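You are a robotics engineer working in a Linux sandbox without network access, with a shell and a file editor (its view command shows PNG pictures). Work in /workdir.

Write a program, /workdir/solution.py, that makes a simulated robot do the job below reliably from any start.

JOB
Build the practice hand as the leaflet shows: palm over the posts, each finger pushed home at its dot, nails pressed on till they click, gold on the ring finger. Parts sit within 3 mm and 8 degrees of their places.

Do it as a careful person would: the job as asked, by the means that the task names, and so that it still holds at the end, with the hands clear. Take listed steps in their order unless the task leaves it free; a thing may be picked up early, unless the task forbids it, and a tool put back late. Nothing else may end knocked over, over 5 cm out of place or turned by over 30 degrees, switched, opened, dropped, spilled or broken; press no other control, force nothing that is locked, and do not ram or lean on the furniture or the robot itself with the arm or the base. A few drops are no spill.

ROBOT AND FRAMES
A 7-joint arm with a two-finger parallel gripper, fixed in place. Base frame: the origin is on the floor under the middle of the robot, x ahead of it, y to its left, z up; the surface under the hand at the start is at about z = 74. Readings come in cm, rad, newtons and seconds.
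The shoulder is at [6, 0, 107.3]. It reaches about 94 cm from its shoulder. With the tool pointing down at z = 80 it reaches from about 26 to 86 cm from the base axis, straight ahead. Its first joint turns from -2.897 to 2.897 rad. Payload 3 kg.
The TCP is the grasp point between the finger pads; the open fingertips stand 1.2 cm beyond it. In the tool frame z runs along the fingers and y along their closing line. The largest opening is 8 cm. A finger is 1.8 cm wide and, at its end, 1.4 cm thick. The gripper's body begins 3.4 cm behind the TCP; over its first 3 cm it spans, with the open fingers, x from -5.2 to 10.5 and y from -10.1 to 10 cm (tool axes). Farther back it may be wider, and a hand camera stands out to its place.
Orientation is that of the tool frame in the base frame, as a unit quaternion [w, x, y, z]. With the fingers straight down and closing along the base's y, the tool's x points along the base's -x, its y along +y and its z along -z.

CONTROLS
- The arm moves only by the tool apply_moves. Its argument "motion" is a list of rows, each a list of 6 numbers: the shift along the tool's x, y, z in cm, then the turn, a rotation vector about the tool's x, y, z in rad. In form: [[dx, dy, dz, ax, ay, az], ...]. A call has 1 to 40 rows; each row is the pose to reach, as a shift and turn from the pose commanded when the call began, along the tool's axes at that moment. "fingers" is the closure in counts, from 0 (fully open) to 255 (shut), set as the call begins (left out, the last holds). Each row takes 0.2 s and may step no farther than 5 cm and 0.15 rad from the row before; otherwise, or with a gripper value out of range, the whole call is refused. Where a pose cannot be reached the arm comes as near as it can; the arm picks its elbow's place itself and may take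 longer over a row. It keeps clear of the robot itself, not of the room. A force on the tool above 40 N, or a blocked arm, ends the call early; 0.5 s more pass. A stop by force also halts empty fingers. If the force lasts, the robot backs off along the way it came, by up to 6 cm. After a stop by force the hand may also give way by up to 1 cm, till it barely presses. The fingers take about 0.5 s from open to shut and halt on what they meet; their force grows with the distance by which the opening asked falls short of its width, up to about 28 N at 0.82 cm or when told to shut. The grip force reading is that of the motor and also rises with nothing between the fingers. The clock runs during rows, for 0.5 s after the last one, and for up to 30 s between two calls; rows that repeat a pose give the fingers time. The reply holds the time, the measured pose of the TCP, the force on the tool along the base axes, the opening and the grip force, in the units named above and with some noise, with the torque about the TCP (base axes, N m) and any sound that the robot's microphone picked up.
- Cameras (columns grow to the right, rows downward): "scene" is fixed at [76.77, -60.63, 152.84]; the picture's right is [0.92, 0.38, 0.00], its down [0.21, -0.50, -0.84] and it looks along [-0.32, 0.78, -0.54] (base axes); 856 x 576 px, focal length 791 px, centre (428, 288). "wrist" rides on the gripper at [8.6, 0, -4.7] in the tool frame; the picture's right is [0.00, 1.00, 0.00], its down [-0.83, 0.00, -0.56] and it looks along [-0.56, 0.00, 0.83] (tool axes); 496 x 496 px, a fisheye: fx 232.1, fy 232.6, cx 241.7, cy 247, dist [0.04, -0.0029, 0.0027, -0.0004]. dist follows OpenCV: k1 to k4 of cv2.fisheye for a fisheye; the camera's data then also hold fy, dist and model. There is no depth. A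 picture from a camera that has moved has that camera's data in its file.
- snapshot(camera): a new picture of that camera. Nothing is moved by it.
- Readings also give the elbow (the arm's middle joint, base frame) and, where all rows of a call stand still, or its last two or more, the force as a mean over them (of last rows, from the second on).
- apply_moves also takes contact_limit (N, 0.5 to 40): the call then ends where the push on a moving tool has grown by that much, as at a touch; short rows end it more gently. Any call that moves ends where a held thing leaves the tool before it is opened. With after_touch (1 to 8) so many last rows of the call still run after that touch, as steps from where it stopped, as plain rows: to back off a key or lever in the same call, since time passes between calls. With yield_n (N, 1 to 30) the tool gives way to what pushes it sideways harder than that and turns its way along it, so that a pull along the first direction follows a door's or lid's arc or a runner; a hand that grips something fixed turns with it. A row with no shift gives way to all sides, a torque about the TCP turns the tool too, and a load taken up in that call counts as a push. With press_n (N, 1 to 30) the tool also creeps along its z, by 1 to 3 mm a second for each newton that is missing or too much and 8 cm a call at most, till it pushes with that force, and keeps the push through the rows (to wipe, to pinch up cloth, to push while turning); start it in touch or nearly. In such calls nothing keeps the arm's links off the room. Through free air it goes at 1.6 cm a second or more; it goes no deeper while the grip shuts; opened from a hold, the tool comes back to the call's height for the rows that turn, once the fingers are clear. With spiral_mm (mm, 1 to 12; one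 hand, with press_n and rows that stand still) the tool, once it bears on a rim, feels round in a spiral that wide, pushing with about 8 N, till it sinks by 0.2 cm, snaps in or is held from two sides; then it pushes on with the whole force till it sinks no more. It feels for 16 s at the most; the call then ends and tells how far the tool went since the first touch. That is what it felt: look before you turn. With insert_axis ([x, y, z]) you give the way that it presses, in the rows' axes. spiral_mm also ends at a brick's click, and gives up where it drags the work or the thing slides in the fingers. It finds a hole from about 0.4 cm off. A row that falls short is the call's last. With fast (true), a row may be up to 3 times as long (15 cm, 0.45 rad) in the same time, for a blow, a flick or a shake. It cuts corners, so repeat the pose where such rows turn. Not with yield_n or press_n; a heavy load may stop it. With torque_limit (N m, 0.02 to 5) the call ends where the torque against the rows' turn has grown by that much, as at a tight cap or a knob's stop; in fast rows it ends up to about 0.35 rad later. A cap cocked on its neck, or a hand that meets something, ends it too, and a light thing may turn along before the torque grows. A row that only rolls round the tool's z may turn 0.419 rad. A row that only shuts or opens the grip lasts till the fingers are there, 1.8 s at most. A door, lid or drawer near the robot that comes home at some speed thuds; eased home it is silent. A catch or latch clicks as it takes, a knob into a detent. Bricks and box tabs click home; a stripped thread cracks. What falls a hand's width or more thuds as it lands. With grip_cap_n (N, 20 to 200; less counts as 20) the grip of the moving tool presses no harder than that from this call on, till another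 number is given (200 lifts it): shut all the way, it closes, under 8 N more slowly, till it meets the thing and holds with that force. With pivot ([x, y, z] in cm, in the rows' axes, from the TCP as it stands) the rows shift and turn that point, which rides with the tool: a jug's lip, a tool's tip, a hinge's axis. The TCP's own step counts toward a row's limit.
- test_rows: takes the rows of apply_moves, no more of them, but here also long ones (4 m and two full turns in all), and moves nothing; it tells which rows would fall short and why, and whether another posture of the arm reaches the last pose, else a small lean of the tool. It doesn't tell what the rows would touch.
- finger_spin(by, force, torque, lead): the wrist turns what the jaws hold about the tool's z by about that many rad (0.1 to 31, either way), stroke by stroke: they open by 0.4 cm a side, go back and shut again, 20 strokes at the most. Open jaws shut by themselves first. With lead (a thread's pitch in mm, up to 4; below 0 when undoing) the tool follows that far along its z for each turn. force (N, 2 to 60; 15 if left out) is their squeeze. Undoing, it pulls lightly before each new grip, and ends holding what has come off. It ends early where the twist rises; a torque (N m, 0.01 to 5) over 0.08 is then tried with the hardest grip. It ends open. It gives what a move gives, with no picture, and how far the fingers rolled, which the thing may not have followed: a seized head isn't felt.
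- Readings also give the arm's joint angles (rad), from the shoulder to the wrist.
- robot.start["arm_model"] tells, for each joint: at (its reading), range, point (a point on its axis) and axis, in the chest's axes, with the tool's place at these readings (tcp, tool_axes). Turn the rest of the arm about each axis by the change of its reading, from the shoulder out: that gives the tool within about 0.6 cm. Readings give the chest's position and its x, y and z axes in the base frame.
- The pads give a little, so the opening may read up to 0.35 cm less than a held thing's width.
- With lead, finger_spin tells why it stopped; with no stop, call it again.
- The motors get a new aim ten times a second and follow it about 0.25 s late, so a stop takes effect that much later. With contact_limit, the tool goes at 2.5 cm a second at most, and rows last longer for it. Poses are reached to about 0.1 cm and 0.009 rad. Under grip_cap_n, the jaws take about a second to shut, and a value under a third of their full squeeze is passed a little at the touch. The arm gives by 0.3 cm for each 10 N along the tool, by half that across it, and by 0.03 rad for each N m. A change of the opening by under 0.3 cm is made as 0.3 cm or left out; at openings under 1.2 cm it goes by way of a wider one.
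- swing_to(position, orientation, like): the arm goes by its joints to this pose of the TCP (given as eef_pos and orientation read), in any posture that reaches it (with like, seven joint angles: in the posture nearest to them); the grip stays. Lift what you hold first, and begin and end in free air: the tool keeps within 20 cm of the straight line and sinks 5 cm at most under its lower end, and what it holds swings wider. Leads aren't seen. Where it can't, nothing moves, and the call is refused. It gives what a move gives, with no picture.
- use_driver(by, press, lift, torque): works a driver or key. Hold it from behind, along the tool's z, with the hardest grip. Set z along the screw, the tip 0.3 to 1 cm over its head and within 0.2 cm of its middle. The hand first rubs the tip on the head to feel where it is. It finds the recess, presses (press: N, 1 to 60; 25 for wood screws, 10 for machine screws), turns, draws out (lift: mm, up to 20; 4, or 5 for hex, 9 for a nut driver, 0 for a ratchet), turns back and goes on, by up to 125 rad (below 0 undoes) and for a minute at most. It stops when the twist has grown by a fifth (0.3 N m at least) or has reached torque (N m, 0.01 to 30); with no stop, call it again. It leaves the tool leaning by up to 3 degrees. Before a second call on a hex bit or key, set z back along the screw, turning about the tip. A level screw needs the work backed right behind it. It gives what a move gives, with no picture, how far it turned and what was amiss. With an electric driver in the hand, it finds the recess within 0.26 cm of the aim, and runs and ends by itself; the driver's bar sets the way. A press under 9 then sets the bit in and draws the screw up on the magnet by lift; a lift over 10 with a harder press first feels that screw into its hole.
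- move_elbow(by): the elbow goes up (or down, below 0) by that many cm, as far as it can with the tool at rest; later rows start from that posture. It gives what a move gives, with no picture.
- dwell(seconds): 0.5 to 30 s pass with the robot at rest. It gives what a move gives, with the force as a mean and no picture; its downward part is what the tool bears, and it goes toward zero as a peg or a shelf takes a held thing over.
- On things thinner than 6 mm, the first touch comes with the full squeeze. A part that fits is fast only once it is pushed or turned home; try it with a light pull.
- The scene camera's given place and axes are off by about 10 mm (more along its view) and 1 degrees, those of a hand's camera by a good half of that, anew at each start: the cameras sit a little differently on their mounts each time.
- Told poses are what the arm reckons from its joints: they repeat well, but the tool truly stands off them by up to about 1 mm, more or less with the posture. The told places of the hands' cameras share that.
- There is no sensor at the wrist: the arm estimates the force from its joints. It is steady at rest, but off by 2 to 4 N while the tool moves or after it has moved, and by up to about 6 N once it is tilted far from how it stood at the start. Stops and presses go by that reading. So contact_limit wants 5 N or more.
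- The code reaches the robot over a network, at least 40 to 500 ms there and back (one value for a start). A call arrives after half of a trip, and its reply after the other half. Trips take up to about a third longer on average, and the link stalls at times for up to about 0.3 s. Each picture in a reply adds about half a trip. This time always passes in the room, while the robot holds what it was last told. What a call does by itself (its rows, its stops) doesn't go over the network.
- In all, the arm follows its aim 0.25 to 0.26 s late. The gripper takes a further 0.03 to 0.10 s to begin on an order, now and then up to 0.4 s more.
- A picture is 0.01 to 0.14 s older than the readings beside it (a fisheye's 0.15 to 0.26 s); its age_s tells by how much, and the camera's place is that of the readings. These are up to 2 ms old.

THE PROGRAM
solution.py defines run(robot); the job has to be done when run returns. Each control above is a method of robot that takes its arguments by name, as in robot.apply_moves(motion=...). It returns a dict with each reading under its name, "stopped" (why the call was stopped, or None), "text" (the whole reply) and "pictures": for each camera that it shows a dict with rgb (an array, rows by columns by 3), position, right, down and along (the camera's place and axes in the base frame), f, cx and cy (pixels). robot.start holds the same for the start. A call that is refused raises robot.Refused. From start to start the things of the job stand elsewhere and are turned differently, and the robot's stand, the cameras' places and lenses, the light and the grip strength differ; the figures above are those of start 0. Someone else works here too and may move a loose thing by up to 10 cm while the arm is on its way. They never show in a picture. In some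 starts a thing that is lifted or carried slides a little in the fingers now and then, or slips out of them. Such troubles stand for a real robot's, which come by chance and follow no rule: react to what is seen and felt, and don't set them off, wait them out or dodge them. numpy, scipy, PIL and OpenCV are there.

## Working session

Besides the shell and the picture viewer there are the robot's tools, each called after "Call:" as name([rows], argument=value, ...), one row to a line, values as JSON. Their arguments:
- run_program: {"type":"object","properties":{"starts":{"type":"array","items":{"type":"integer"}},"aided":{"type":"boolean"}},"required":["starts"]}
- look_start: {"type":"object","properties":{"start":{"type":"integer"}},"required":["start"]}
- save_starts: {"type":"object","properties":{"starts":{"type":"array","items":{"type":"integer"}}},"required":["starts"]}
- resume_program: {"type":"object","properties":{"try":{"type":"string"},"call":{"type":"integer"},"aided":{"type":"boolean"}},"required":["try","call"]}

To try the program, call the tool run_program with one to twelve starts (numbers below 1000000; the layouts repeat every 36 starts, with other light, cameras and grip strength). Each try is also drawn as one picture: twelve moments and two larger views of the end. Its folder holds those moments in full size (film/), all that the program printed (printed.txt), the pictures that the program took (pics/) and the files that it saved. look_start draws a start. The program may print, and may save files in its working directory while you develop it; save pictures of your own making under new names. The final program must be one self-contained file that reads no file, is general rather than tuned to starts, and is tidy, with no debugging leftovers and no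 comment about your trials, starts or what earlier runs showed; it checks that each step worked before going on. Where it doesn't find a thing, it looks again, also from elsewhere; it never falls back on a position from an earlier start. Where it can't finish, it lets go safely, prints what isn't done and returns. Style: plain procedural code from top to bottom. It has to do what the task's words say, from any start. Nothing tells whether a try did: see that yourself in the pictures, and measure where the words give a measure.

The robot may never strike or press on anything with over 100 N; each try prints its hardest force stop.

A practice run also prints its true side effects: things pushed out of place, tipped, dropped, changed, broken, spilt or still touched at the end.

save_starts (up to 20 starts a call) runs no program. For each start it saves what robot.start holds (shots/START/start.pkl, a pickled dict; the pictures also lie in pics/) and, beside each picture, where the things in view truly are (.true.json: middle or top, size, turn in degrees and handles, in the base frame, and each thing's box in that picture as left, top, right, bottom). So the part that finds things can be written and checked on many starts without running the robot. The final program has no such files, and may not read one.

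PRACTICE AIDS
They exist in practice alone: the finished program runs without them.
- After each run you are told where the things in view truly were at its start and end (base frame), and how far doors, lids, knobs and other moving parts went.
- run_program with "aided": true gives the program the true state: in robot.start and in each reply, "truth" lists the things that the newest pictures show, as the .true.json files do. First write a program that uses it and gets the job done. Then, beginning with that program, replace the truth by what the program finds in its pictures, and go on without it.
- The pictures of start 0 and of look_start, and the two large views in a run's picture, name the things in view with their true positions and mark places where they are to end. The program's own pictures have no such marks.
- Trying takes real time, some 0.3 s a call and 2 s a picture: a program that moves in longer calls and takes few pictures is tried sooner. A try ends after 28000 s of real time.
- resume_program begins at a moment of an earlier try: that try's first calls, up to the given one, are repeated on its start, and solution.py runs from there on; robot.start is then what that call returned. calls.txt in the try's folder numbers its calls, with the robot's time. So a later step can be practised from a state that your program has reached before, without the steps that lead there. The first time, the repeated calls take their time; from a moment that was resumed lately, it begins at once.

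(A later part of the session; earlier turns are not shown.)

```bash
cd /workdir && cat src/p4_setup.py
```

```text
# ---------------------------------------------------------------- looking around

def viewpoint(bot, point, heading, distance, slant=0.1, roll=0.0):
    """A tool pose whose camera sees a point from a distance and a slant, or as nearly so as the arm can."""
    sight = frame(yaw=heading) @ twist([0, 0, 0, roll, 0, 0])
    eye = np.asarray(point) - distance * apply(sight, [np.sin(slant), 0, -np.cos(slant)])
    towards = np.array([np.cos(bearing(bot, point)), np.sin(bearing(bot, point)), 0.0])
    for pull, more_pitch in sorted(lattice(range(-15, 40), range(0, 41, 5)), key=lambda way: abs(way[0]) + way[1] / 6):
        pose = tool_at((0, 0, 0), heading, np.radians(more_pitch) + min(slant - 0.35, 0), roll)
        pose[:3, 3] = eye - pull * towards - pose[:3, :3] @ bot['told_mount'][:3, 3]
        pose = raised(pose, max(0.0, TABLE + 5.5 - apply(pose, GRIPPER)[:, 2].min()))
        seen = apply(inv(pose @ bot['told_mount']), point)
        if seen[2] > np.cos(0.62) * norm(seen) and usable(bot, pose) and spare_reach(bot, pose) > 1.5:
            return pose
    raise Trouble('there is no place to look from')


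def look_at(bot, point, distance, slant=0.1, roll=0.0, heading=None):
    heading = bearing(bot, point) if heading is None else heading
    travel(bot, viewpoint(bot, point, heading, distance, slant, roll), fingers=255 if bot['holding'] else 0)
    return look(bot)


def beyond_stand(bot, points):
    """How far points lie outside the stand's edge."""
    out = np.abs(apply(inv(bot['stand']), points)[..., :2]) - np.array(STAND_SIZE[:2]) / 2 + STAND_CORNER
    return norm(np.maximum(out, 0), axis=-1) + np.minimum(out.max(-1), 0) - STAND_CORNER


def on_stand(bot, points, margin=0.0):
    return beyond_stand(bot, points) < margin


def place_of_palm(bot):
    return bot['stand'] @ frame(*POSTS_ON_STAND)


def in_holder(bot, nail):
    return abs(nail[2, 3] - TABLE - BOARD - HOLDER_HEIGHT) < 0.4 and not on_stand(bot, nail[:3, 3])


def surface_under(bot, point):
    return TABLE + (STAND_SIZE[2] if on_stand(bot, point) else BOARD)


def resting_at(bot, name, point):
    """A guess for a part that lies loose at a point."""
    height = TABLE + BOARD + HOLDER_HEIGHT - 0.3 if name in NAILS else surface_under(bot, point)
    return frame(point[0], point[1], height)


def unclaimed(bot, view, parts):
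    """Tells which points in a view show neither the leaflet, nor ground that is out of reach, nor one of these parts."""
    eye = camera_of(bot, view)[:3, 3]

    def allowed(points):
        free = clear_of_leaflet(bot, points) > -0.5
        rays = (points - eye) / (points - eye)[:, 2:]
        for name, pose in parts.items():
            x, y, _ = apply(inv(pose), eye + rays * (apply(pose, model_of(name)['centre'])[2] - eye[2])).T
            if name in NAILS:
                free &= np.hypot((x + 0.6) / 1.8, y / 1.15) > 1
            elif name in FINGERS:
                free &= np.hypot(x - np.clip(x, 0.5 - FINGERS[name]['length'], -0.5), y) > 1.1
            else:
                free &= np.hypot(x + 6.5, y + 0.3) > 4.8
        return free & (norm(points[:, :2] - bot['shoulder'][:2], axis=1) < 100)

    return allowed


def look_alikes(bot, name):
    """The known parts that could be mistaken for this one; the palm has dots like a finger's."""
    kin = NAILS if name in NAILS else ['palm']
    return {other: pose for other, pose in bot['parts'].items() if other != name and other in kin}


def find_part(bot, view, name, guess, within, turn=np.pi):
    return find(bot, view, model_of(name), guess, within, turn, allowed=unclaimed(bot, view, look_alikes(bot, name)))


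def find_rolled(bot, view, name, guess, within):
    """Looks for a finger that lies on its side or back, or for a nail on its edge, leaving out the parts that look alike."""
    parts = look_alikes(bot, name)
    for other in FINGERS if name in FINGERS else ():
        pose, score = find_part(bot, view, other, guess, within + 9)
        if other != name and (score > 0.5 or other in bot['parts']):
            parts[other] = pose if score > 0.5 else bot['parts'][other]
    return find(bot, view, rolled_model_of(name), guess, within, cell=0.15 if name in FINGERS else 0.1,
                allowed=unclaimed(bot, view, parts))


def search(bot, names, near=None):
    """Looks over the table, beginning near a point, until it has a rough pose for each of these parts."""
    places = [(0, -28), (0, 32), (-4, 0), (2, 18), (-18, -20), (-18, 24), (-22, 0), (-6, -46), (-8, 48), (14, -34), (14, 42)]
    spots = [apply(bot['stand'], (x, y, 0)) for x, y in places]
    scores = dict.fromkeys(names, 0.3)
    for name in names:
        bot['parts'].pop(name, None)
    for spot in spots if near is None else [near] + spots:
        wanted = [name for name in names if scores[name] < 0.55]
        if not wanted:
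            break
        view = look_at(bot, spot, 22)
        for name in wanted:
            guess = resting_at(bot, name, spot) @ frame(*-np.array(model_of(name)['centre']) * (1, 1, 0))
            pose, score = find_part(bot, view, name, guess, 17)
            if score < 0.4 and names == [name] != ['palm']:
                pose, score = best_of([(pose, score), find_rolled(bot, view, name, guess, 17)])
            print('   search', name, round(score, 2), pp(pose))  #D
            if score > scores[name]:
                scores[name], bot['parts'][name] = score, pose


def crossing(bot, views, model, poses):
    """The pose at the height where two views agree about the middle of a thing."""
    points = [apply(pose, model['centre']) for pose in poses]
    rays = [point - camera_of(bot, view)[:3, 3] for point, view in zip(points, views)]
    slopes = [ray / ray[2] for ray in rays]
    spreading = slopes[0] - slopes[1]
    rise = np.clip((points[1] - points[0]) @ spreading / (spreading @ spreading + 1e-3), -2.5, 2.5)
    turn = wrap(yaw_of(poses[1]) - yaw_of(poses[0]))
    yaw = yaw_of(poses[0]) + 0.5 * (turn if abs(turn) < np.pi / 2 else wrap(turn + np.pi))
    return frame(*0.5 * (points[0] + points[1] + rise * (slopes[0] + slopes[1])), yaw) @ inv(frame(*model['centre']))


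def end_for_end(pose, model):
    return pose @ frame(2 * model['centre'][0], yaw=np.pi)


def grounded(pose, height):
    """A pose that is put at a height over the table, a board or the stand, if it is about there."""
    levels = TABLE + height + np.array([0.0, BOARD, STAND_SIZE[2]])
    level = levels[np.argmin(np.abs(levels - pose[2, 3]))]
    return at_height(pose, level) if abs(level - pose[2, 3]) < 0.4 else pose


def leaning(pose, point, roll, pitch):
    """A pose that is rolled and pitched about a point of its own."""
    return pose @ twist([*point, roll, 0, 0]) @ twist([0, 0, 0, 0, pitch, 0]) @ inv(frame(*point))


def fit_part(bot, views, name, guess):
    """The pose, at any slope, of a part that shows its marks or its outline near a guess in both views, or None."""
    model = model_of(name)
    guesses = [guess, end_for_end(guess, model)] if name in FINGERS else [guess]
    if name not in NAILS:
        guesses += [raised(pose, DOT_HEIGHT) for pose in guesses]
    clearest, _ = best_of(find_part(bot, view, name, pose, 3) for view, pose in lattice(views, guesses))
    poses, scores = zip(*(find_part(bot, view, name, clearest, 2, 0.5) for view in views))
    print('   inspect', name, np.round(scores, 2), pp(poses[0]))  #D
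    if min(scores) < 0.15 or sum(scores) < 0.7:
        return None
    guess = crossing(bot, views, model, poses)
    if name in FINGERS:
        fits = [measure(bot, views, model, guess, (1, 1, 0.5, 0, 0.2, 0.2), (5, 3, 2, 1.5))]
    elif name in NAILS:
        fits = [measure(bot, views, model, pose, LOOSE, (5, 3, 2, 1.5)) for pose in (guess, end_for_end(guess, model))]
    else:
        fits = [measure(bot, views, model, leaning(guess, FINGERS['middle']['knuckle'], roll, pitch), LOOSE, (16, 12, 8, 5, 3, 2, 1.5))
                for roll, pitch in lattice((0, -0.35, 0.35), (0, -0.3, 0.3))]
    pose, share, _ = best_of(fits)
    print('   loose fit', round(share, 2), pp(pose))  #D
    return pose if share > (0.65 if name in NAILS else 0.55) else None


def fit_rolled(bot, views, name, guess):
    """The level pose of a part that lies rolled over near a guess in both views, or None."""
    model = rolled_model_of(name)
    poses, scores = zip(*(find_rolled(bot, view, name, guess, 3) for view in views))
    pose, centre = crossing(bot, views, model, poses), frame(*model['centre'])
    print('   rolled', name, np.round(scores, 2), pp(pose))  #D
    if min(scores) < 0.25 or sum(scores) < 0.9 or not TABLE - 0.6 < pose[2, 3] < TABLE + 4.5:
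        return None
    if name in NAILS:
        guesses = [leaning(level, model['centre'], roll, 0)
                   for level, roll in lattice((pose, end_for_end(pose, model)), (-1.6, -1.0, 1.0, 1.6))]
        fitted, share, _ = best_of(measure(bot, views, model_of(name), guess, LOOSE, (8, 5, 3, 2, 1.5)) for guess in guesses)
        print('   rolled fit', round(share, 2), pp(fitted))  #D
        return lying_level(fitted, centre) if share > 0.5 else pose
    backwards = abs(wrap(yaw_of(pose) - yaw_of(bot['stand']))) > np.pi / 2
    ground = TABLE + (STAND_SIZE[2] if on_stand(bot, (pose @ centre)[:3, 3]) else BOARD / 2)
    return at_height(end_for_end(pose, model) if backwards else pose, max(ground, pose[2, 3] - 0.5))


def pin_shows(bot, views, name, pose):
    """Whether a nail lies on its back, where its pale pin makes a round gap in its colour in both views."""
    gaps = [-spot(np.float32(likeness(top_view(bot, view, levelled(pose) @ frame(z=0.5), 0.8, 0.05)[0], name.split()[0], 0.05)), 4)
            for view in views]
    print('   pin shows', np.minimum(*gaps)[11:-11, 11:-11].max().round(2))  #D
    return np.minimum(*gaps)[11:-11, 11:-11].max() > 0.4


def refit(bot, views, model, pose, droop=0.0, roll=0.0):
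    """Fits a part anew at a given slope and roll. Gives its pose, and how closely its outline agrees."""
    guess = leaning(lying_level(pose, frame(*model['centre'])), model['centre'], roll, -droop)
    pose, _, edges = measure(bot, views, model, guess, LEVEL, (3, 2, 1.5))
    closeness = sum(np.exp(-4 * misfit(edge, inv(camera_of(bot, edge['view'])) @ pose) ** 2).sum() for edge in edges)
    print('      refit', round(roll, 2), round(closeness / (1 + sum(edge['sought'] for edge in edges)), 2), pp(pose))  #D
    return pose, closeness / (1 + sum(edge['sought'] for edge in edges))


def rest_of_nail(bot, views, name, pose):
    """Tells apart the ways in which a loose nail can rest, by the shape of its outline, and gives its pose."""
    model = model_of(name)
    model['patches'][0]['whole'] = True
    views = views + [look_at(bot, apply(pose, model['centre']), 14, 0.85)]
    fits = [refit(bot, views, model, pose, NAIL_DROOP - roll ** 2 / 4, roll) for roll in NAIL_ROLLS]
    return grounded(best_of(fits)[0], PIN_LENGTH)


def inspect(bot, name):
    """Measures a part from two sides, and notes if it lies the wrong way up. Tells whether it is about where it was."""
    guess, centre = bot['parts'][name], frame(*model_of(name)['centre'])
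    views = [look_at(bot, (guess @ centre)[:3, 3], 17 if name == 'palm' else 13, 0.2, roll) for roll in (-0.3, 0.3)]
    pose = fit_part(bot, views, name, guess)
    upset = name != 'palm' if pose is None else name in NAILS and pin_shows(bot, views, name, pose)
    if pose is None and upset:
        pose = fit_rolled(bot, views, name, guess)
    if pose is None or not unclaimed(bot, views[0], look_alikes(bot, name))((pose @ centre)[None, :3, 3])[0]:
        return False
    if upset:
        pose = lying_level(pose, centre)
    elif name in NAILS and not in_holder(bot, pose) and abs(pose[2, 0] - NAIL_DROOP) < 0.2:
        pose = rest_of_nail(bot, views, name, pose)
    elif tilt_of(pose) < (0.04 if name == 'palm' else 0.12 if name in FINGERS else 0.2):
        pose, _ = refit(bot, views, model_of(name), pose)
    print('   inspected', name, 'UPSET' if upset else '', pp(pose), versus(name, pose))  #D
    bot['parts'][name], bot['views'][name], bot['upset'][name] = pose, views, upset
    return True


def locate(bot, name):
    """Measures a part where it was last known to be, and searches for it if it is not there."""
    near = None
    for _ in range(3):
        if name in bot['parts']:
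            if inspect(bot, name):
                return bot['parts'][name]
            near = apply(bot['parts'][name], model_of(name)['centre'])
        search(bot, [name], near)
    raise Lost('the %s is not to be found' % name)


# ---------------------------------------------------------------- getting ready

def connect(robot):
    """The program's state: the last readings, the arm's measures, the camera's mount and the parts' poses."""
    start, arm = robot.start, robot.start['arm_model']
    shoulder, elbow, wrist = (np.array(arm['point'][k]) for k in (1, 3, 5))
    axis = np.array(arm['tool_axes'][2])
    hand = np.array(arm['tcp']) - wrist
    bot = dict(robot=robot, gains=np.ones(3), clicks=0, parts={}, views={}, upset={}, blocked=[],
               clicks_before=Counter(), attempts=Counter(), holding=None, holders=[],
               shoulder=shoulder + start['chest position'], arm_length=norm(elbow - shoulder) + norm(wrist - elbow),
               hand_length=abs(hand @ axis), wrist_offset=norm(np.cross(hand, axis)))
    take_readings(bot, start)
    bot['told_mount'] = inv(bot['tool']) @ told_pose(start['pictures']['wrist'])
    bot['mount'], bot['aim'] = bot['told_mount'], bot['tool']
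    return bot


def white_balance(bot, view, plane):
    """Makes the table top grey in this view and in all later ones; it is the commonest colour around."""
    colours, seen = top_view(bot, view, plane, 40, 0.5)
    light = colours[seen].mean(1)
    typical = np.median(colours[seen][light > 0.7 * np.percentile(light, 70)], axis=0)
    view['image'] *= typical.mean() / typical
    bot['gains'] = bot['gains'] * typical.mean() / typical


def find_stand(bot):
    """Looks for the stand from high up: where the room's camera is aimed, then farther and farther to both sides."""
    def glance(direction):
        ahead = frame(*bot['shoulder'][:2], 0, direction)
        go(bot, raised(bot['aim'], max(0.0, TABLE + 33 - bot['aim'][2, 3])),
           ahead @ tool_at((42, 0, TABLE + 33), 0), fingers=0)
        view, guess = look(bot), ahead @ frame(58, 0, TABLE + STAND_SIZE[2])
        white_balance(bot, view, guess)
        bot['views']['stand'] = view
        pose, score = find(bot, view, stand_model(), guess, 45, np.pi / 4, 0.5)
        print('stand', round(score, 2), pp(pose), versus('stand', pose))  #D
        return pose, score

    eye, along = told_pose(bot['robot'].start['pictures']['scene'])[:3, [3, 2]].T
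    first = bearing(bot, eye + along * (TABLE - eye[2]) / along[2])
    for turn in (0, -0.5, 0.5, -1.1, 1.1):
        rough, score = glance(np.clip(first + turn, -1.9, 1.9))
        if score > 0.4:
            pose, score = glance(bearing(bot, rough[:3, 3]))
            if score > 0.55 and norm(pose[:3, 3] - rough[:3, 3]) < 4:
                bot['stand'] = pose
                bot.setdefault('leaflet', at_height(pose, TABLE) @ frame(LEAFLET_FOOT))
                return
    raise Trouble('the stand is not to be found')


def calibrate(bot):
    """Finds how the camera really sits on the hand, from views of the palm from many sides."""
    search(bot, ['palm'])
    if 'palm' not in bot['parts']:
        raise Trouble('the palm is not to be found')
    model, palm = palm_model(), bot['parts']['palm']
    middle = apply(palm, model['centre'])
    traced = []
    for turn, distance, slant, roll in [(0, 16, 10, 20), (0, 16, 10, -20), (0, 16, -8, 0), (0, 15, 40, 0),
                                        (-60, 16, 20, 0), (0, 22, 30, 0), (60, 16, 20, 0), (120, 17, 20, 0)]:
        view = look_at(bot, middle, distance, np.radians(slant), np.radians(roll), bearing(bot, middle) + np.radians(turn))
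        pose, score = best_of(find(bot, view, model, raised(palm, height), 3.5, 0.15) for height in range(-3, 4))
        pose, share, edges = measure(bot, [view], model, pose, LOOSE, (6, 4, 2.5, 1.5))
        print('calib', turn, round(score, 2), round(share, 2), pp(pose))  #D
        if score > 0.4 and share > 0.55:
            traced.append(edges)
    if len(traced) < 5:
        raise Trouble('the palm was not seen well enough to calibrate the camera')

    def misfits(values):
        mount, pose = bot['told_mount'] @ twist(values[:6]), palm @ twist(values[6:])
        return [np.concatenate([misfit(edge, inv(edge['view']['tool'] @ mount) @ pose) for edge in edges]) for edges in traced]

    play = [0.5, 0.5, 1.0] + [0.012] * 3 + [2, 2, 1, 0.1, 0.1, 0.2]
    values = solve(lambda values: np.concatenate(misfits(values)), play, 20.0)
    values += solve(lambda more: np.concatenate(misfits(values + more)), play, 1.0)
    print('mount', values[:6].round(4), 'rms', np.round([np.median(np.abs(gaps)) for gaps in misfits(values)], 2))  #D
    if max(np.median(np.abs(gaps)) for gaps in misfits(values)) > 0.8:
        raise Trouble('the views of the palm do not agree')
    bot['mount'], bot['parts']['palm'] = bot['told_mount'] @ twist(values[:6]), palm @ twist(values[6:])


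def find_leaflet(bot):
    """Measures the leaflet's foot in the view of the stand. Unless it shows clearly, all behind the stand is kept clear of."""
    guess = bot['leaflet'] @ frame(5.0)
    pose, score = find(bot, bot['views']['stand'], leaflet_model(), guess @ frame(0, 2.0), 8, 0.4, 0.25)
    print('leaflet', round(score, 2), pp(inv(bot['stand']) @ pose))  #D
    if score > 0.65:
        bot['leaflet'] = pose @ frame(-0.5, offset(guess, pose)[1])
```

```bash
cd /workdir && cat src/p5_handling.py src/p6_recovery.py
```

```text
# ---------------------------------------------------------------- taking hold and putting down

def grips_for(name):
    """The ways to hold a part so that it can be put in its place."""
    for backwards, degrees in lattice((0, 1), range(-39, 16, 3)):
        heading, pitch = np.pi * backwards, np.radians(degrees)
        lean = np.sin(pitch) * (-1 if backwards else 1)
        cost = abs(degrees) / 10 + 2 * backwards
        if name == 'palm':
            for shift in np.arange(-0.8, 2.5, 0.4) if degrees > -30 else ():
                yield Grip(tool_at((shift - 1.2, 0, 2.3), heading, pitch), FULL_OPENING, cost + 3 * backwards + 3 * abs(shift))
        elif name in FINGERS:
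            length, middle = FINGERS[name]['length'], -0.3 - FINGERS[name]['length'] / 2
            places = [(middle, 0), (2.0 - length, 0), (-1.8, 0), (1.0 - length, -2.6), (-1.0, 2.6)]
            for (x, slide), roll in lattice(places, (0.0, -0.2, 0.2)):
                yield Grip(tips_at((x, 0, 0.35 + 0.8 * abs(lean) + 0.5 * abs(roll)), heading, pitch, roll), FINGERS[name]['width'] + 1.1,
                           cost + 0.5 * abs(x - middle) + 15 * abs(roll) + 2 * abs(slide), slide=slide)
        else:
            for turn in np.radians(np.arange(-30, 31, 5)):
                yield Grip(tips_at((-0.2 + lean, 0, -0.17 + 0.6 * abs(lean)), heading, pitch), 2.8, cost + 7 * abs(turn), turn)


def spine_of(name, pose):
    """Points along the middle of a finger or a nail."""
    return apply(pose, [(x, 0, 0) for x in (np.linspace(0.7 - FINGERS[name]['length'], -0.7, 10) if name in FINGERS else (0, -1))])


def back_of(name, pose):
    """Points on the upper side of a finger."""
    length, width = FINGERS[name]['length'], FINGERS[name]['width']
    x, angle = np.array(lattice(np.linspace(0.3 - length, 0, 20), np.linspace(0, np.pi, 13))).T
    height = np.interp(x, (HOLE_INSET - length, -DOT_INSET), (HOLE_HEIGHT, DOT_HEIGHT))
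    return apply(pose, np.c_[x, width / 2 * np.cos(angle), height / 2 * (1 + np.sin(angle))])


def lifted_clear(bot, name, pose, opening):
    """Raises a grip as far as needed for the jaws to stay above the stand's edge, and not to catch a finger along with a nail."""
    corners = apply(pose, [(x * JAW[0] / 2, y * (opening / 2 + JAW[1]), FINGERTIP) for x, y in lattice((-1, 1), (-1, 1))])
    if bot['parts'][name][2, 3] < TABLE + STAND_SIZE[2] - 0.3 and on_stand(bot, corners, 0.3).any():
        pose = raised(pose, max(0.0, TABLE + STAND_SIZE[2] + 0.05 - corners[:, 2].min()))
    if name not in NAILS or not on_stand(bot, pose[:3, 3], 3.0):
        return pose
    backs = np.concatenate([back_of(finger, bot['parts'][finger]) for finger in FINGERS])
    for lift in np.arange(0, 2.0, 0.05):
        x, y, z = apply(inv(raised(pose, lift)), backs).T
        if not np.any((np.abs(x) < JAW[0] / 2 + 0.05) & (np.abs(y) < opening / 2 + JAW[1]) & (z < FINGERTIP + 0.05)):
            break
    return raised(pose, lift)


def lift_for(bot, name, grip):
    """By how much a grip has to be raised, where the jaws come down or where they shut."""
    poses = [bot['parts'][name] @ frame(slide, yaw=grip.turn) @ grip.pose for slide in {0.0, grip.slide}]
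    return max(lifted_clear(bot, name, pose, grip.opening)[2, 3] - pose[2, 3] for pose in poses)


def obstacles(bot, name):
    """The holders, the posts and the small parts other than this one, as discs: pairs of a point and a radius."""
    posts = apply(place_of_palm(bot), [(-POST_PITCH / 2, 0, 0), (POST_PITCH / 2, 0, 0)])
    return [(holder, 0.7) for holder in bot['holders']] + [(post, 0.6) for post in posts] + [
        (point, 1.05 if other in FINGERS else 0.7)
        for other, part in bot['parts'].items() if other not in (name, 'palm') for point in spine_of(other, part)]


def hindrance(bot, name, pose, opening):
    """A cost for bringing the open jaws down at a pose: for what is known to be there, and for having failed there."""
    points, radii = zip(*obstacles(bot, name))
    x, y, _ = np.abs(apply(inv(levelled(pose @ frame(z=FINGERTIP))), points)).T
    inner = (CUFF[1] if name == 'palm' else opening) / 2
    overlap = radii + np.min([JAW[0] / 2 - x, y - inner, opening / 2 + JAW[1] - y], axis=0)
    return 10 * max(0.0, overlap.max()) + sum(12 * np.exp(-norm((pose - tried)[:2] @ (0, 0, FINGERTIP, 1)))
                                              * np.cos(yaw_of(pose) - yaw_of(tried)) ** 4 for tried in bot['blocked'])


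def plan(bot, name, targets, grips=None):
    """The handiest grip that serves both where the part is and at one of the targets, and that target; the first is preferred."""
    part, best = bot['parts'][name], (np.inf, None, None)
    for grip in sorted(grips or grips_for(name), key=lambda grip: grip.cost):
        start = part @ frame(grip.slide, yaw=grip.turn) @ grip.pose
        if grip.cost > best[0] or not usable(bot, start):
            continue
        lift = lift_for(bot, name, grip)
        cost = grip.cost + hindrance(bot, name, start, grip.opening)
        cost += 0 if lift == 0 else 50 * lift + 20 * abs(start[2, 0]) + 20 * abs(start[2, 1])
        cost += 3 * max(0.0, TABLE + BOARD + HOLDER_HEIGHT + 0.8 - body_height(start)) if name in NAILS else 0
        for rank, target in enumerate(targets):
            spare = min(spare_reach(bot, start), spare_reach(bot, target @ grip.pose))
            total = cost + 10 * rank + 2 * max(0.0, 2.5 - spare)
            if total < best[0] and usable(bot, target @ grip.pose):
                best = total, grip, target
    if best[1] is None:
        raise Trouble('the %s cannot be reached' % name)
    print('   plan', name, 'cost %.1f own %.1f turn %.0f slide %.1f' % (best[0], best[1].cost, np.degrees(best[1].turn), best[1].slide), pp(best[1].pose), [t is best[2] for t in targets])  #D
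    return best[1:]


def confirm(bot, name):
    """A last look at a part from above its grip. Refines its pose, or reports that it has moved."""
    model, known, view = model_of(name), bot['parts'][name], look(bot)
    pose, share, _ = measure(bot, [view], model, known, LYING, (7, 4, 2.5, 1.5))
    shift = norm(apply(pose, model['centre']) - apply(known, model['centre']))
    print('   confirm', name, round(share, 2), pp(inv(known) @ pose))  #D
    if share < 0.45 or shift > 0.5:
        raise Trouble('the %s is not where it was' % name)
    bot['parts'][name] = measure(bot, bot['views'][name] + [view], model, known, LEVEL, (2.5, 1.5))[0]
    return bot['parts'][name]


def pick(bot, name, grip):
    """Shuts the jaws on a part that has just been located. Gives its pose in the tool's frame."""
    thinnest, hover, slack = (4.0, 5.0, 0.25) if name == 'palm' else (0.8, 2.4, 0.4) if name in FINGERS else (EMPTY, 2.0, 0.25)
    part = bot['parts'][name]
    travel(bot, raised(part @ frame(yaw=grip.turn) @ grip.pose, hover), fingers=counts(max(grip.opening, 3.0)))
    part = (part if bot['upset'].get(name) else confirm(bot, name)) @ frame(yaw=grip.turn)
    entry, end = (lifted_clear(bot, name, part @ frame(slide) @ grip.pose, grip.opening) for slide in (grip.slide, 0))
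    go(bot, at_height(entry, bot['aim'][2, 3] - 0.3), step=1.0, fingers=counts(grip.opening))
    if nudge(bot, entry, 8, 0.4) > slack or (grip.slide and nudge(bot, end, 8, 0.3) > slack):
        bot['blocked'].append(entry)
        raise Trouble('the jaws met something on the way down to the %s' % name)
    reached = set_jaws(bot, 0)
    print('   gripped', name, reached, pp(inv(part @ grip.pose) @ bot['tool'] @ TOOL_DOWN))  #D
    if not thinnest < reached < grip.opening - 0.4 or bot['tool'][2, 3] > end[2, 3] + slack + 0.15:
        bot['blocked'].append(entry)
        raise Trouble('the jaws did not get the %s' % name)
    landing = (inv(part) @ bot['tool'])[:3, 3] - grip.pose[:3, 3]
    bot['holding'], bot['blocked'] = name, []
    return inv(frame(landing[0], 0, landing[2]) @ grip.pose)


def carry(bot, name, held, pose):
    """Brings the part in the jaws to a pose, no higher than the hand calls for, and makes sure that it came along."""
    end = pose @ inv(held)
    posts = place_of_palm(bot)[:3, 3]
    past_posts = name == 'palm' or min(norm(passed[:2, 3] - posts[:2]) for passed in path(bot, bot['aim'], end, 1.0)) < 8.5
    underside = posts[2] + 0.6 + (POST_HEIGHT if past_posts else PALM_HEIGHT)
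    height = underside + (PIN_LENGTH if name in NAILS else 0) + end[2, 3] - pose[2, 3]
    try:
        travel(bot, end, step=2.5, height=height)
    finally:
        bot['parts'][name] = at_height(bot['tool'] @ held, resting_at(bot, name, bot['tool'][:3, 3])[2, 3])
    if bot['reply']['width'] < EMPTY:
        raise Trouble('the %s slipped out of the jaws' % name)


def palm_in_hand(bot, view, held):
    """Measures how the palm sits in the jaws now."""
    pose = measure(bot, [view], held_palm_model(), view['tool'] @ held, SLIDING, (20, 16, 12, 8, 5))[0]
    pose, share, _ = measure(bot, [view], held_palm_model(), pose, LOOSE)
    print('   in hand palm', round(share, 2), pp(inv(view['tool'] @ held) @ pose))  #D
    if share < 0.4:
        raise Trouble('the palm has shifted too far in the jaws')
    return inv(view['tool']) @ pose


def nail_in_hand(bot, view, name, held):
    """Measures how far a nail sits to one side of the tool."""
    pose, share, _ = measure(bot, [view], model_of(name), view['tool'] @ held, (0, 0.06, 0.1, 0, 0, 0), (5, 3, 2, 1.5))
    print('   in hand', name, round(share, 2), pp(inv(view['tool'] @ held) @ pose))  #D
    return held @ frame(0, offset(pose, view['tool'] @ held)[1]) if share > 0.45 else held


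def let_go(bot, clearance=0.8):
    """Opens the jaws just enough and lifts them clear."""
    bot['holding'] = None
    set_jaws(bot, bot['reply']['width'] + clearance)
    move(bot, raised(bot['tool'], 3.0), step=1.0)


def set_down(bot, name, held, pose):
    """Lowers the part from above a pose until it rests, and lets go. Gives False if something is in the way."""
    short = nudge(bot, raised(pose, 0.45) @ inv(held), 6, 0.25)
    if bot['reply']['width'] < EMPTY:
        raise Trouble('the %s slipped out of the jaws' % name)
    if short > 0.25:
        go(bot, raised(bot['tool'], 1.0), step=0.5)
        return False
    if nudge(bot, raised(pose, -0.3) @ inv(held), 5, 0.08) < 0.05 and not bot['reply']['stopped']:
        nudge(bot, at_height(pose, TABLE - 0.2) @ inv(held), 5, 0.1)
    rest = levelled(bot['tool'] @ held)
    bot['parts'][name] = at_height(rest, pose[2, 3]) if abs(rest[2, 3] - pose[2, 3]) < 0.5 else rest
    print('   set down', name, pp(inv(pose) @ bot['tool'] @ held))  #D
    let_go(bot)
    return True


def put(bot, name, held, *places):
    """Sets the part in the jaws down at the first of these places that is free. Tells whether that was the very first."""
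    for place in places:
        carry(bot, name, held, raised(place, POST_HEIGHT + 1.0 if name == 'palm' else 2.2))
        if set_down(bot, name, held, place):
            return place is places[0]
    raise Trouble('there is no free place for the %s' % name)


def get_clear(bot):
    """After any trouble: puts down what the jaws still hold, where they are, and lifts them."""
    bot['aim'] = bot['tool']
    if bot['holding'] and bot['reply']['width'] > EMPTY:
        nudge(bot, at_height(bot['tool'], TABLE + FINGERTIP), 5, 0.15)
    bot['holding'] = None
    if bot['reply']['grasp_force'] > 5:
        set_jaws(bot, bot['reply']['width'] + 0.8)
    move(bot, raised(bot['tool'], max(1.0, TRAVEL_HEIGHT + 1 - bot['tool'][2, 3])), step=1.5)


def insist(bot, step, *arguments, tries=6):
    """Repeats a step until it tells that its work is done."""
    reason = 'it did not stay in place'
    for _ in range(tries):
        try:
            lift_elbow(bot)
            if step(bot, *arguments) is not False:
                return
        except Trouble as trouble:
            reason = str(trouble)
            get_clear(bot)
            if isinstance(trouble, Lost):
                break
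            print('Trying again:', reason)
    raise Trouble(reason)


# ---------------------------------------------------------------- setting fallen parts right

def rub(bot, over, force, way):
    """Bears lightly on a part with the shut jaws, about at a pose, and draws them along a way."""
    travel(bot, raised(over, 1.5), fingers=255)
    go(bot, raised(over, 0.4), step=0.4)
    feel(bot, raised(over, -1.0), force)
    move(bot, frame(*way) @ bot['aim'], step=0.05, settle=2)
    print('   rubbed', bot['reply']['force'], bot['reply']['stopped'])  #D
    go(bot, raised(bot['aim'], 0.5), step=0.1)


def drag_clear(bot, name):
    """Drags a finger sideways, away from the stand's edge, till a jaw fits in between. One on its side needs a full roll."""
    finger, middle = bot['parts'][name], -FINGERS[name]['length'] / 2
    centre = apply(finger, (middle, 0, 0))
    outward = bot['stand'][:2, 1] * np.sign(apply(inv(bot['stand']), centre)[1])
    way = outward * (2.5 if bot['upset'][name] else np.clip(3.3 - beyond_stand(bot, centre), 0.5, 2.5))
    touches = [Grip(tips_at((middle, 0, 1.6 + JAW[0] / 2 * abs(np.sin(pitch))), heading, pitch), 0.0, abs(pitch))
               for heading, pitch in lattice((0, np.pi), (0, 0.25, -0.25, -0.5))]
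    touch, bot['parts'][name] = plan(bot, name, [frame(*way) @ finger], touches)
    rub(bot, finger @ touch.pose @ frame(0, 0.7 * outward @ (finger @ touch.pose)[:2, 1]), 6, way)


def free_corner(bot, name):
    """A place for a finger on the stand that the hand leaves free."""
    return bot['stand'] @ frame(FINGERS[name]['length'] / 2 - 8.2, -8.9)


def move_finger(bot, name, *targets):
    """Lays a finger at one of the targets, going round in front of the palm, or first makes room for the jaws."""
    origin = bot['parts'][name]
    grip, target = plan(bot, name, targets)
    if lift_for(bot, name, grip) > 0.3:
        return drag_clear(bot, name)
    held = pick(bot, name, grip)
    if offset(origin, bot['stand'])[1] > 4 and offset(target, bot['stand'])[1] < -2:
        carry(bot, name, held, frame(*apply(bot['stand'], (-9.0, 2.0, PALM_HEIGHT + 0.6)), yaw_of(target))
              @ frame(FINGERS[name]['length'] / 2))
    if not put(bot, name, held, target, origin):
        follow_hand(bot)


def set_finger_right(bot, name):
    """Brings a finger that lies on its side or back to the free corner, where a rising stroke of one pad tips it over."""
    finger, middle, opening = bot['parts'][name], -FINGERS[name]['length'] / 2, 3.6
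    along, across, _, turn = offset(finger @ frame(middle), free_corner(bot, name) @ frame(middle))
    if abs(along) > 1.0 or abs(across) > 0.4 or abs(turn) > 0.2:
        return move_finger(bot, name, free_corner(bot, name))
    stroke = [finger @ tips_at((middle, pad - opening / 2, height), 0) for pad, height in ((1.4, 0.3), (-0.5, 1.4), (-2.3, 1.55))]
    travel(bot, raised(stroke[0], 2.4), fingers=counts(opening))
    if nudge(bot, stroke[0], 8, 0.3) > 0.3:
        raise Trouble('the jaws met something beside the %s' % name)
    bot['parts'][name] = finger @ frame(0, -2.3)
    go(bot, *stroke[1:], step=0.3)
    go(bot, raised(bot['aim'], 1.5), step=0.5)


def find_bench(bot):
    """The room that the palm leaves on its board, with x pointing away from the straightest four of the nails' holders."""
    def axes(points):
        return np.linalg.svd((points - points.mean(0))[:, :2])

    four = min((np.delete(bot['holders'], k, axis=0) for k in range(len(NAILS))), key=lambda points: axes(points)[1][1])
    along, across = axes(four)[2]
    row = four.mean(0)[:2] + along * np.median((bot['holders'] - four.mean(0))[:, :2] @ along)
    across = across * np.sign(across @ (apply(bot['parts']['palm'], (-4.75, -1.2, 0))[:2] - row))
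    bench = frame(*row, TABLE + BOARD, np.arctan2(across[1], across[0]))
    return min((bench @ frame(7.0, y) for y in (-3.5, 3.5)), key=lambda place: norm(place[:2, 3]))


def places_on_bench(bot):
    """Where a nail can be laid down: best with its point the way that turning it over calls for."""
    return [bot['bench'] @ frame(0, 0, 0.45, np.pi + turn) for turn in (0, 0.3, -0.3, 1.0, -1.0, 2.0, -2.0, np.pi)]


def room_at(bot, name, points):
    """How far points are from the known things around a nail, and from the stand's edge on the nail's side of it."""
    palm = [(apply(bot['parts']['palm'], (x, 0, 0)), radius) for x, radius in ((-6.5, 4.3), (-1.5, 3.0), (1.5, 3.0))]
    centres, radii = (np.array(column) for column in zip(*palm, *obstacles(bot, name)))
    gaps = np.min(norm(points[:, None, :2] - centres[:, :2], axis=2) - radii, axis=1)
    return np.minimum(gaps, beyond_stand(bot, points) * (-1 if on_stand(bot, bot['parts'][name][:3, 3]) else 1))


def free_lane(bot, name):
    """The tool's poses at both ends of a push that takes a nail to more open ground, or None if there is no room for one."""
    middle = apply(bot['parts'][name], model_of(name)['centre'])
    best = (-np.inf, None)
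    for angle, aside in lattice(np.radians(range(0, 360, 15)), (0, -0.4, 0.4, -0.8, 0.8, -1.1, 1.1)):
        lane = frame(*middle - (0, 0, 0.45), yaw_of(bot['stand']) + angle) @ frame(0, aside)
        width = room_at(bot, name, apply(lane, [(x, y, 0) for x, y in lattice(np.arange(-3.5, 4), (-JAW[1], 0, JAW[1]))])).min()
        goal = room_at(bot, name, apply(lane, [(4.5, -aside, 0)]))[0]
        for heading, pitch in lattice((0, np.pi), (0, 0.27, -0.25, -0.5)):
            ends = [lane @ tips_at((x, 0, JAW[0] / 2 * abs(np.sin(pitch))), heading, pitch) for x in (-2.5, 2.6)]
            merit = 10 * min(width, 0.25) + min(goal, 3.0) - np.cos(angle) - abs(aside) - 2 * abs(pitch)
            if width > -0.2 and merit > best[0] and all(usable(bot, end) for end in ends):
                best = merit, ends
    return best[1]


def sweep(bot, name, start, end):
    """Pushes a nail along a lane with the shut jaws, at the height that they get down to behind it."""
    travel(bot, raised(start, 2.5), fingers=255)
    short = nudge(bot, start, 5, 0.15)
    print('   sweeping', name, round(short, 2), pp(inv(bot['stand']) @ start), pp(inv(bot['stand']) @ end))  #D
    if short > 0.1:
        go(bot, raised(start, short + 0.2), step=0.2)
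    nudge(bot, at_height(end, bot['aim'][2, 3]), 6, 0.25)
    shift = bot['tool'][:2, 3] - start[:2, 3]
    go(bot, frame(*-0.1 * shift) @ raised(bot['tool'], 3.0), step=1.0)
    bot['parts'][name], bot['blocked'] = frame(*0.7 * shift) @ bot['parts'][name], []


def to_bench(bot, name):
    """Brings a loose nail to the bench in whichever grip finds room, or first pushes it to where there is room."""
    model, grips = model_of(name), []
    level = lying_level(bot['parts'][name], frame(*model['centre']))
    lowest = apply(bot['parts'][name], model['patches'][0]['points'])[:, 2].min()
    for heading, shift in lattice(np.radians(np.arange(0, 360, 15)), np.linspace(-0.9, 0.9, 7)):
        slant = abs(np.sin(heading))
        for pitch, cost in ((0, 0), (-0.25, 2.5), (-0.5, 5), (0.25, 20), (-0.7, 45)):
            ahead = shift * (1 - abs(pitch)) + 1.2 * pitch
            tips = frame(-0.5, yaw=heading) @ tips_at((ahead, 0, 0.8 * abs(np.sin(pitch)) - 0.3), 0, pitch)
            grips.append(Grip(tips, 2.5 + 1.2 * slant, slant + 3 * abs(np.sin(2 * heading)) + 3 * abs(shift) + cost))
    bot['parts'][name], bot['upset'][name] = at_height(level, min(level[2, 3], lowest + 0.35)), True
    grip, place = plan(bot, name, places_on_bench(bot), grips)
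    lane = free_lane(bot, name) if lift_for(bot, name, grip) > 0.3 or len(bot['blocked']) > 2 else None
    if lane:
        sweep(bot, name, *lane)
    else:
        put(bot, name, pick(bot, name, grip), place)


def pinch(bot):
    """Shuts the jaws on a nail so lightly that it can swivel between the pads."""
    opening = 1.37
    for _ in range(14):
        set_jaws(bot, opening + 0.5)
        set_jaws(bot, opening)
        force = bot['reply']['grasp_force']
        print('   pinch', round(opening, 3), bot['reply']['width'], force)  #D
        if 0.9 < force < 2.3:
            return
        opening += 0.01 if force > 1.5 else -0.01
    raise Trouble('the jaws did not get the nail')


def turn_over(bot, name):
    """Rights a nail that lies on its back: pinches it, tips its point down, and trails the point along the board till it lies.

    A pinch that tightens, or a hand that bears down, would drag the board along and ends the attempt.
    """
    nail = at_height(levelled(bot['parts'][name]), TABLE + BOARD)

    def jaws(ahead, height, pitch):
        return nail @ tips_at((-0.7 - ahead, 0, height + JAW[0] / 2 * abs(np.sin(pitch))), np.pi, pitch)

    bot['blocked'].append(jaws(0, 0, 0))
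    travel(bot, jaws(0, 2.0, 0.28), fingers=counts(2.8))
    lift_elbow(bot)
    if nudge(bot, jaws(0, 0.07, 0.28), 6, 0.2) > 0.2:
        raise Trouble('the jaws met something on the way down to the %s' % name)
    pinch(bot)
    bot['blocked'] = []
    go(bot, jaws(0, 2.0, 0.28), jaws(-1.5, 2.0, -0.82), jaws(-1.5, 1.0, -0.82), step=0.8)
    for ahead, height, pitch in [(-1.3, 0.55, -0.82), (-0.5, 0.45, -0.82), (0.2, 0.4, -0.82), (0.9, 0.35, -0.82), (1.6, 0.3, -0.82),
                                 (2.0, 0.3, -0.62), (2.4, 0.3, -0.41), (2.8, 0.3, -0.2), (3.2, 0.3, 0.0)]:
        move(bot, jaws(ahead, height, pitch), step=0.12)
        print('   trail', ahead, bot['reply']['width'], bot['reply']['grasp_force'], bot['reply']['force'])  #D
        if bot['reply']['grasp_force'] > 15 or bot['reply']['force'][2] > 10 or bot['reply']['stopped']:
            break
    let_go(bot, 1.0)
    bot['parts'][name] = nail @ frame(-0.5 - ahead, 0, PIN_LENGTH, np.pi)


def roll_upright(bot, name):
    """Rolls a nail that rests on one edge back onto its point, like a log."""
    nail = bot['parts'][name]
    shell = apply(nail, model_of(name)['patches'][0]['points'])
    ridge = shell[np.argmax(shell[:, 2])]
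    rub(bot, tips_at(ridge, bearing(bot, ridge)) @ frame(0, JAW[1] / 2), 3, 1.12 * nail[2, 1] * nail[:2, 1])


def set_nail_right(bot, name):
    """Does the next thing that a loose nail needs. Gives True once it rests on the bench on its pin and its point."""
    nail, upset = bot['parts'][name], bot['upset'][name]
    along, across, _, turn = offset(nail, places_on_bench(bot)[0])
    if bot['blocked'] or np.hypot(along, across) > (2.0 if upset else 4.5) or (abs(turn) if upset else tilt_of(nail)) > 0.5:
        to_bench(bot, name)
    elif upset:
        turn_over(bot, name)
    elif abs(nail[2, 1]) > 0.2:
        roll_upright(bot, name)
    else:
        return True
    return False
```

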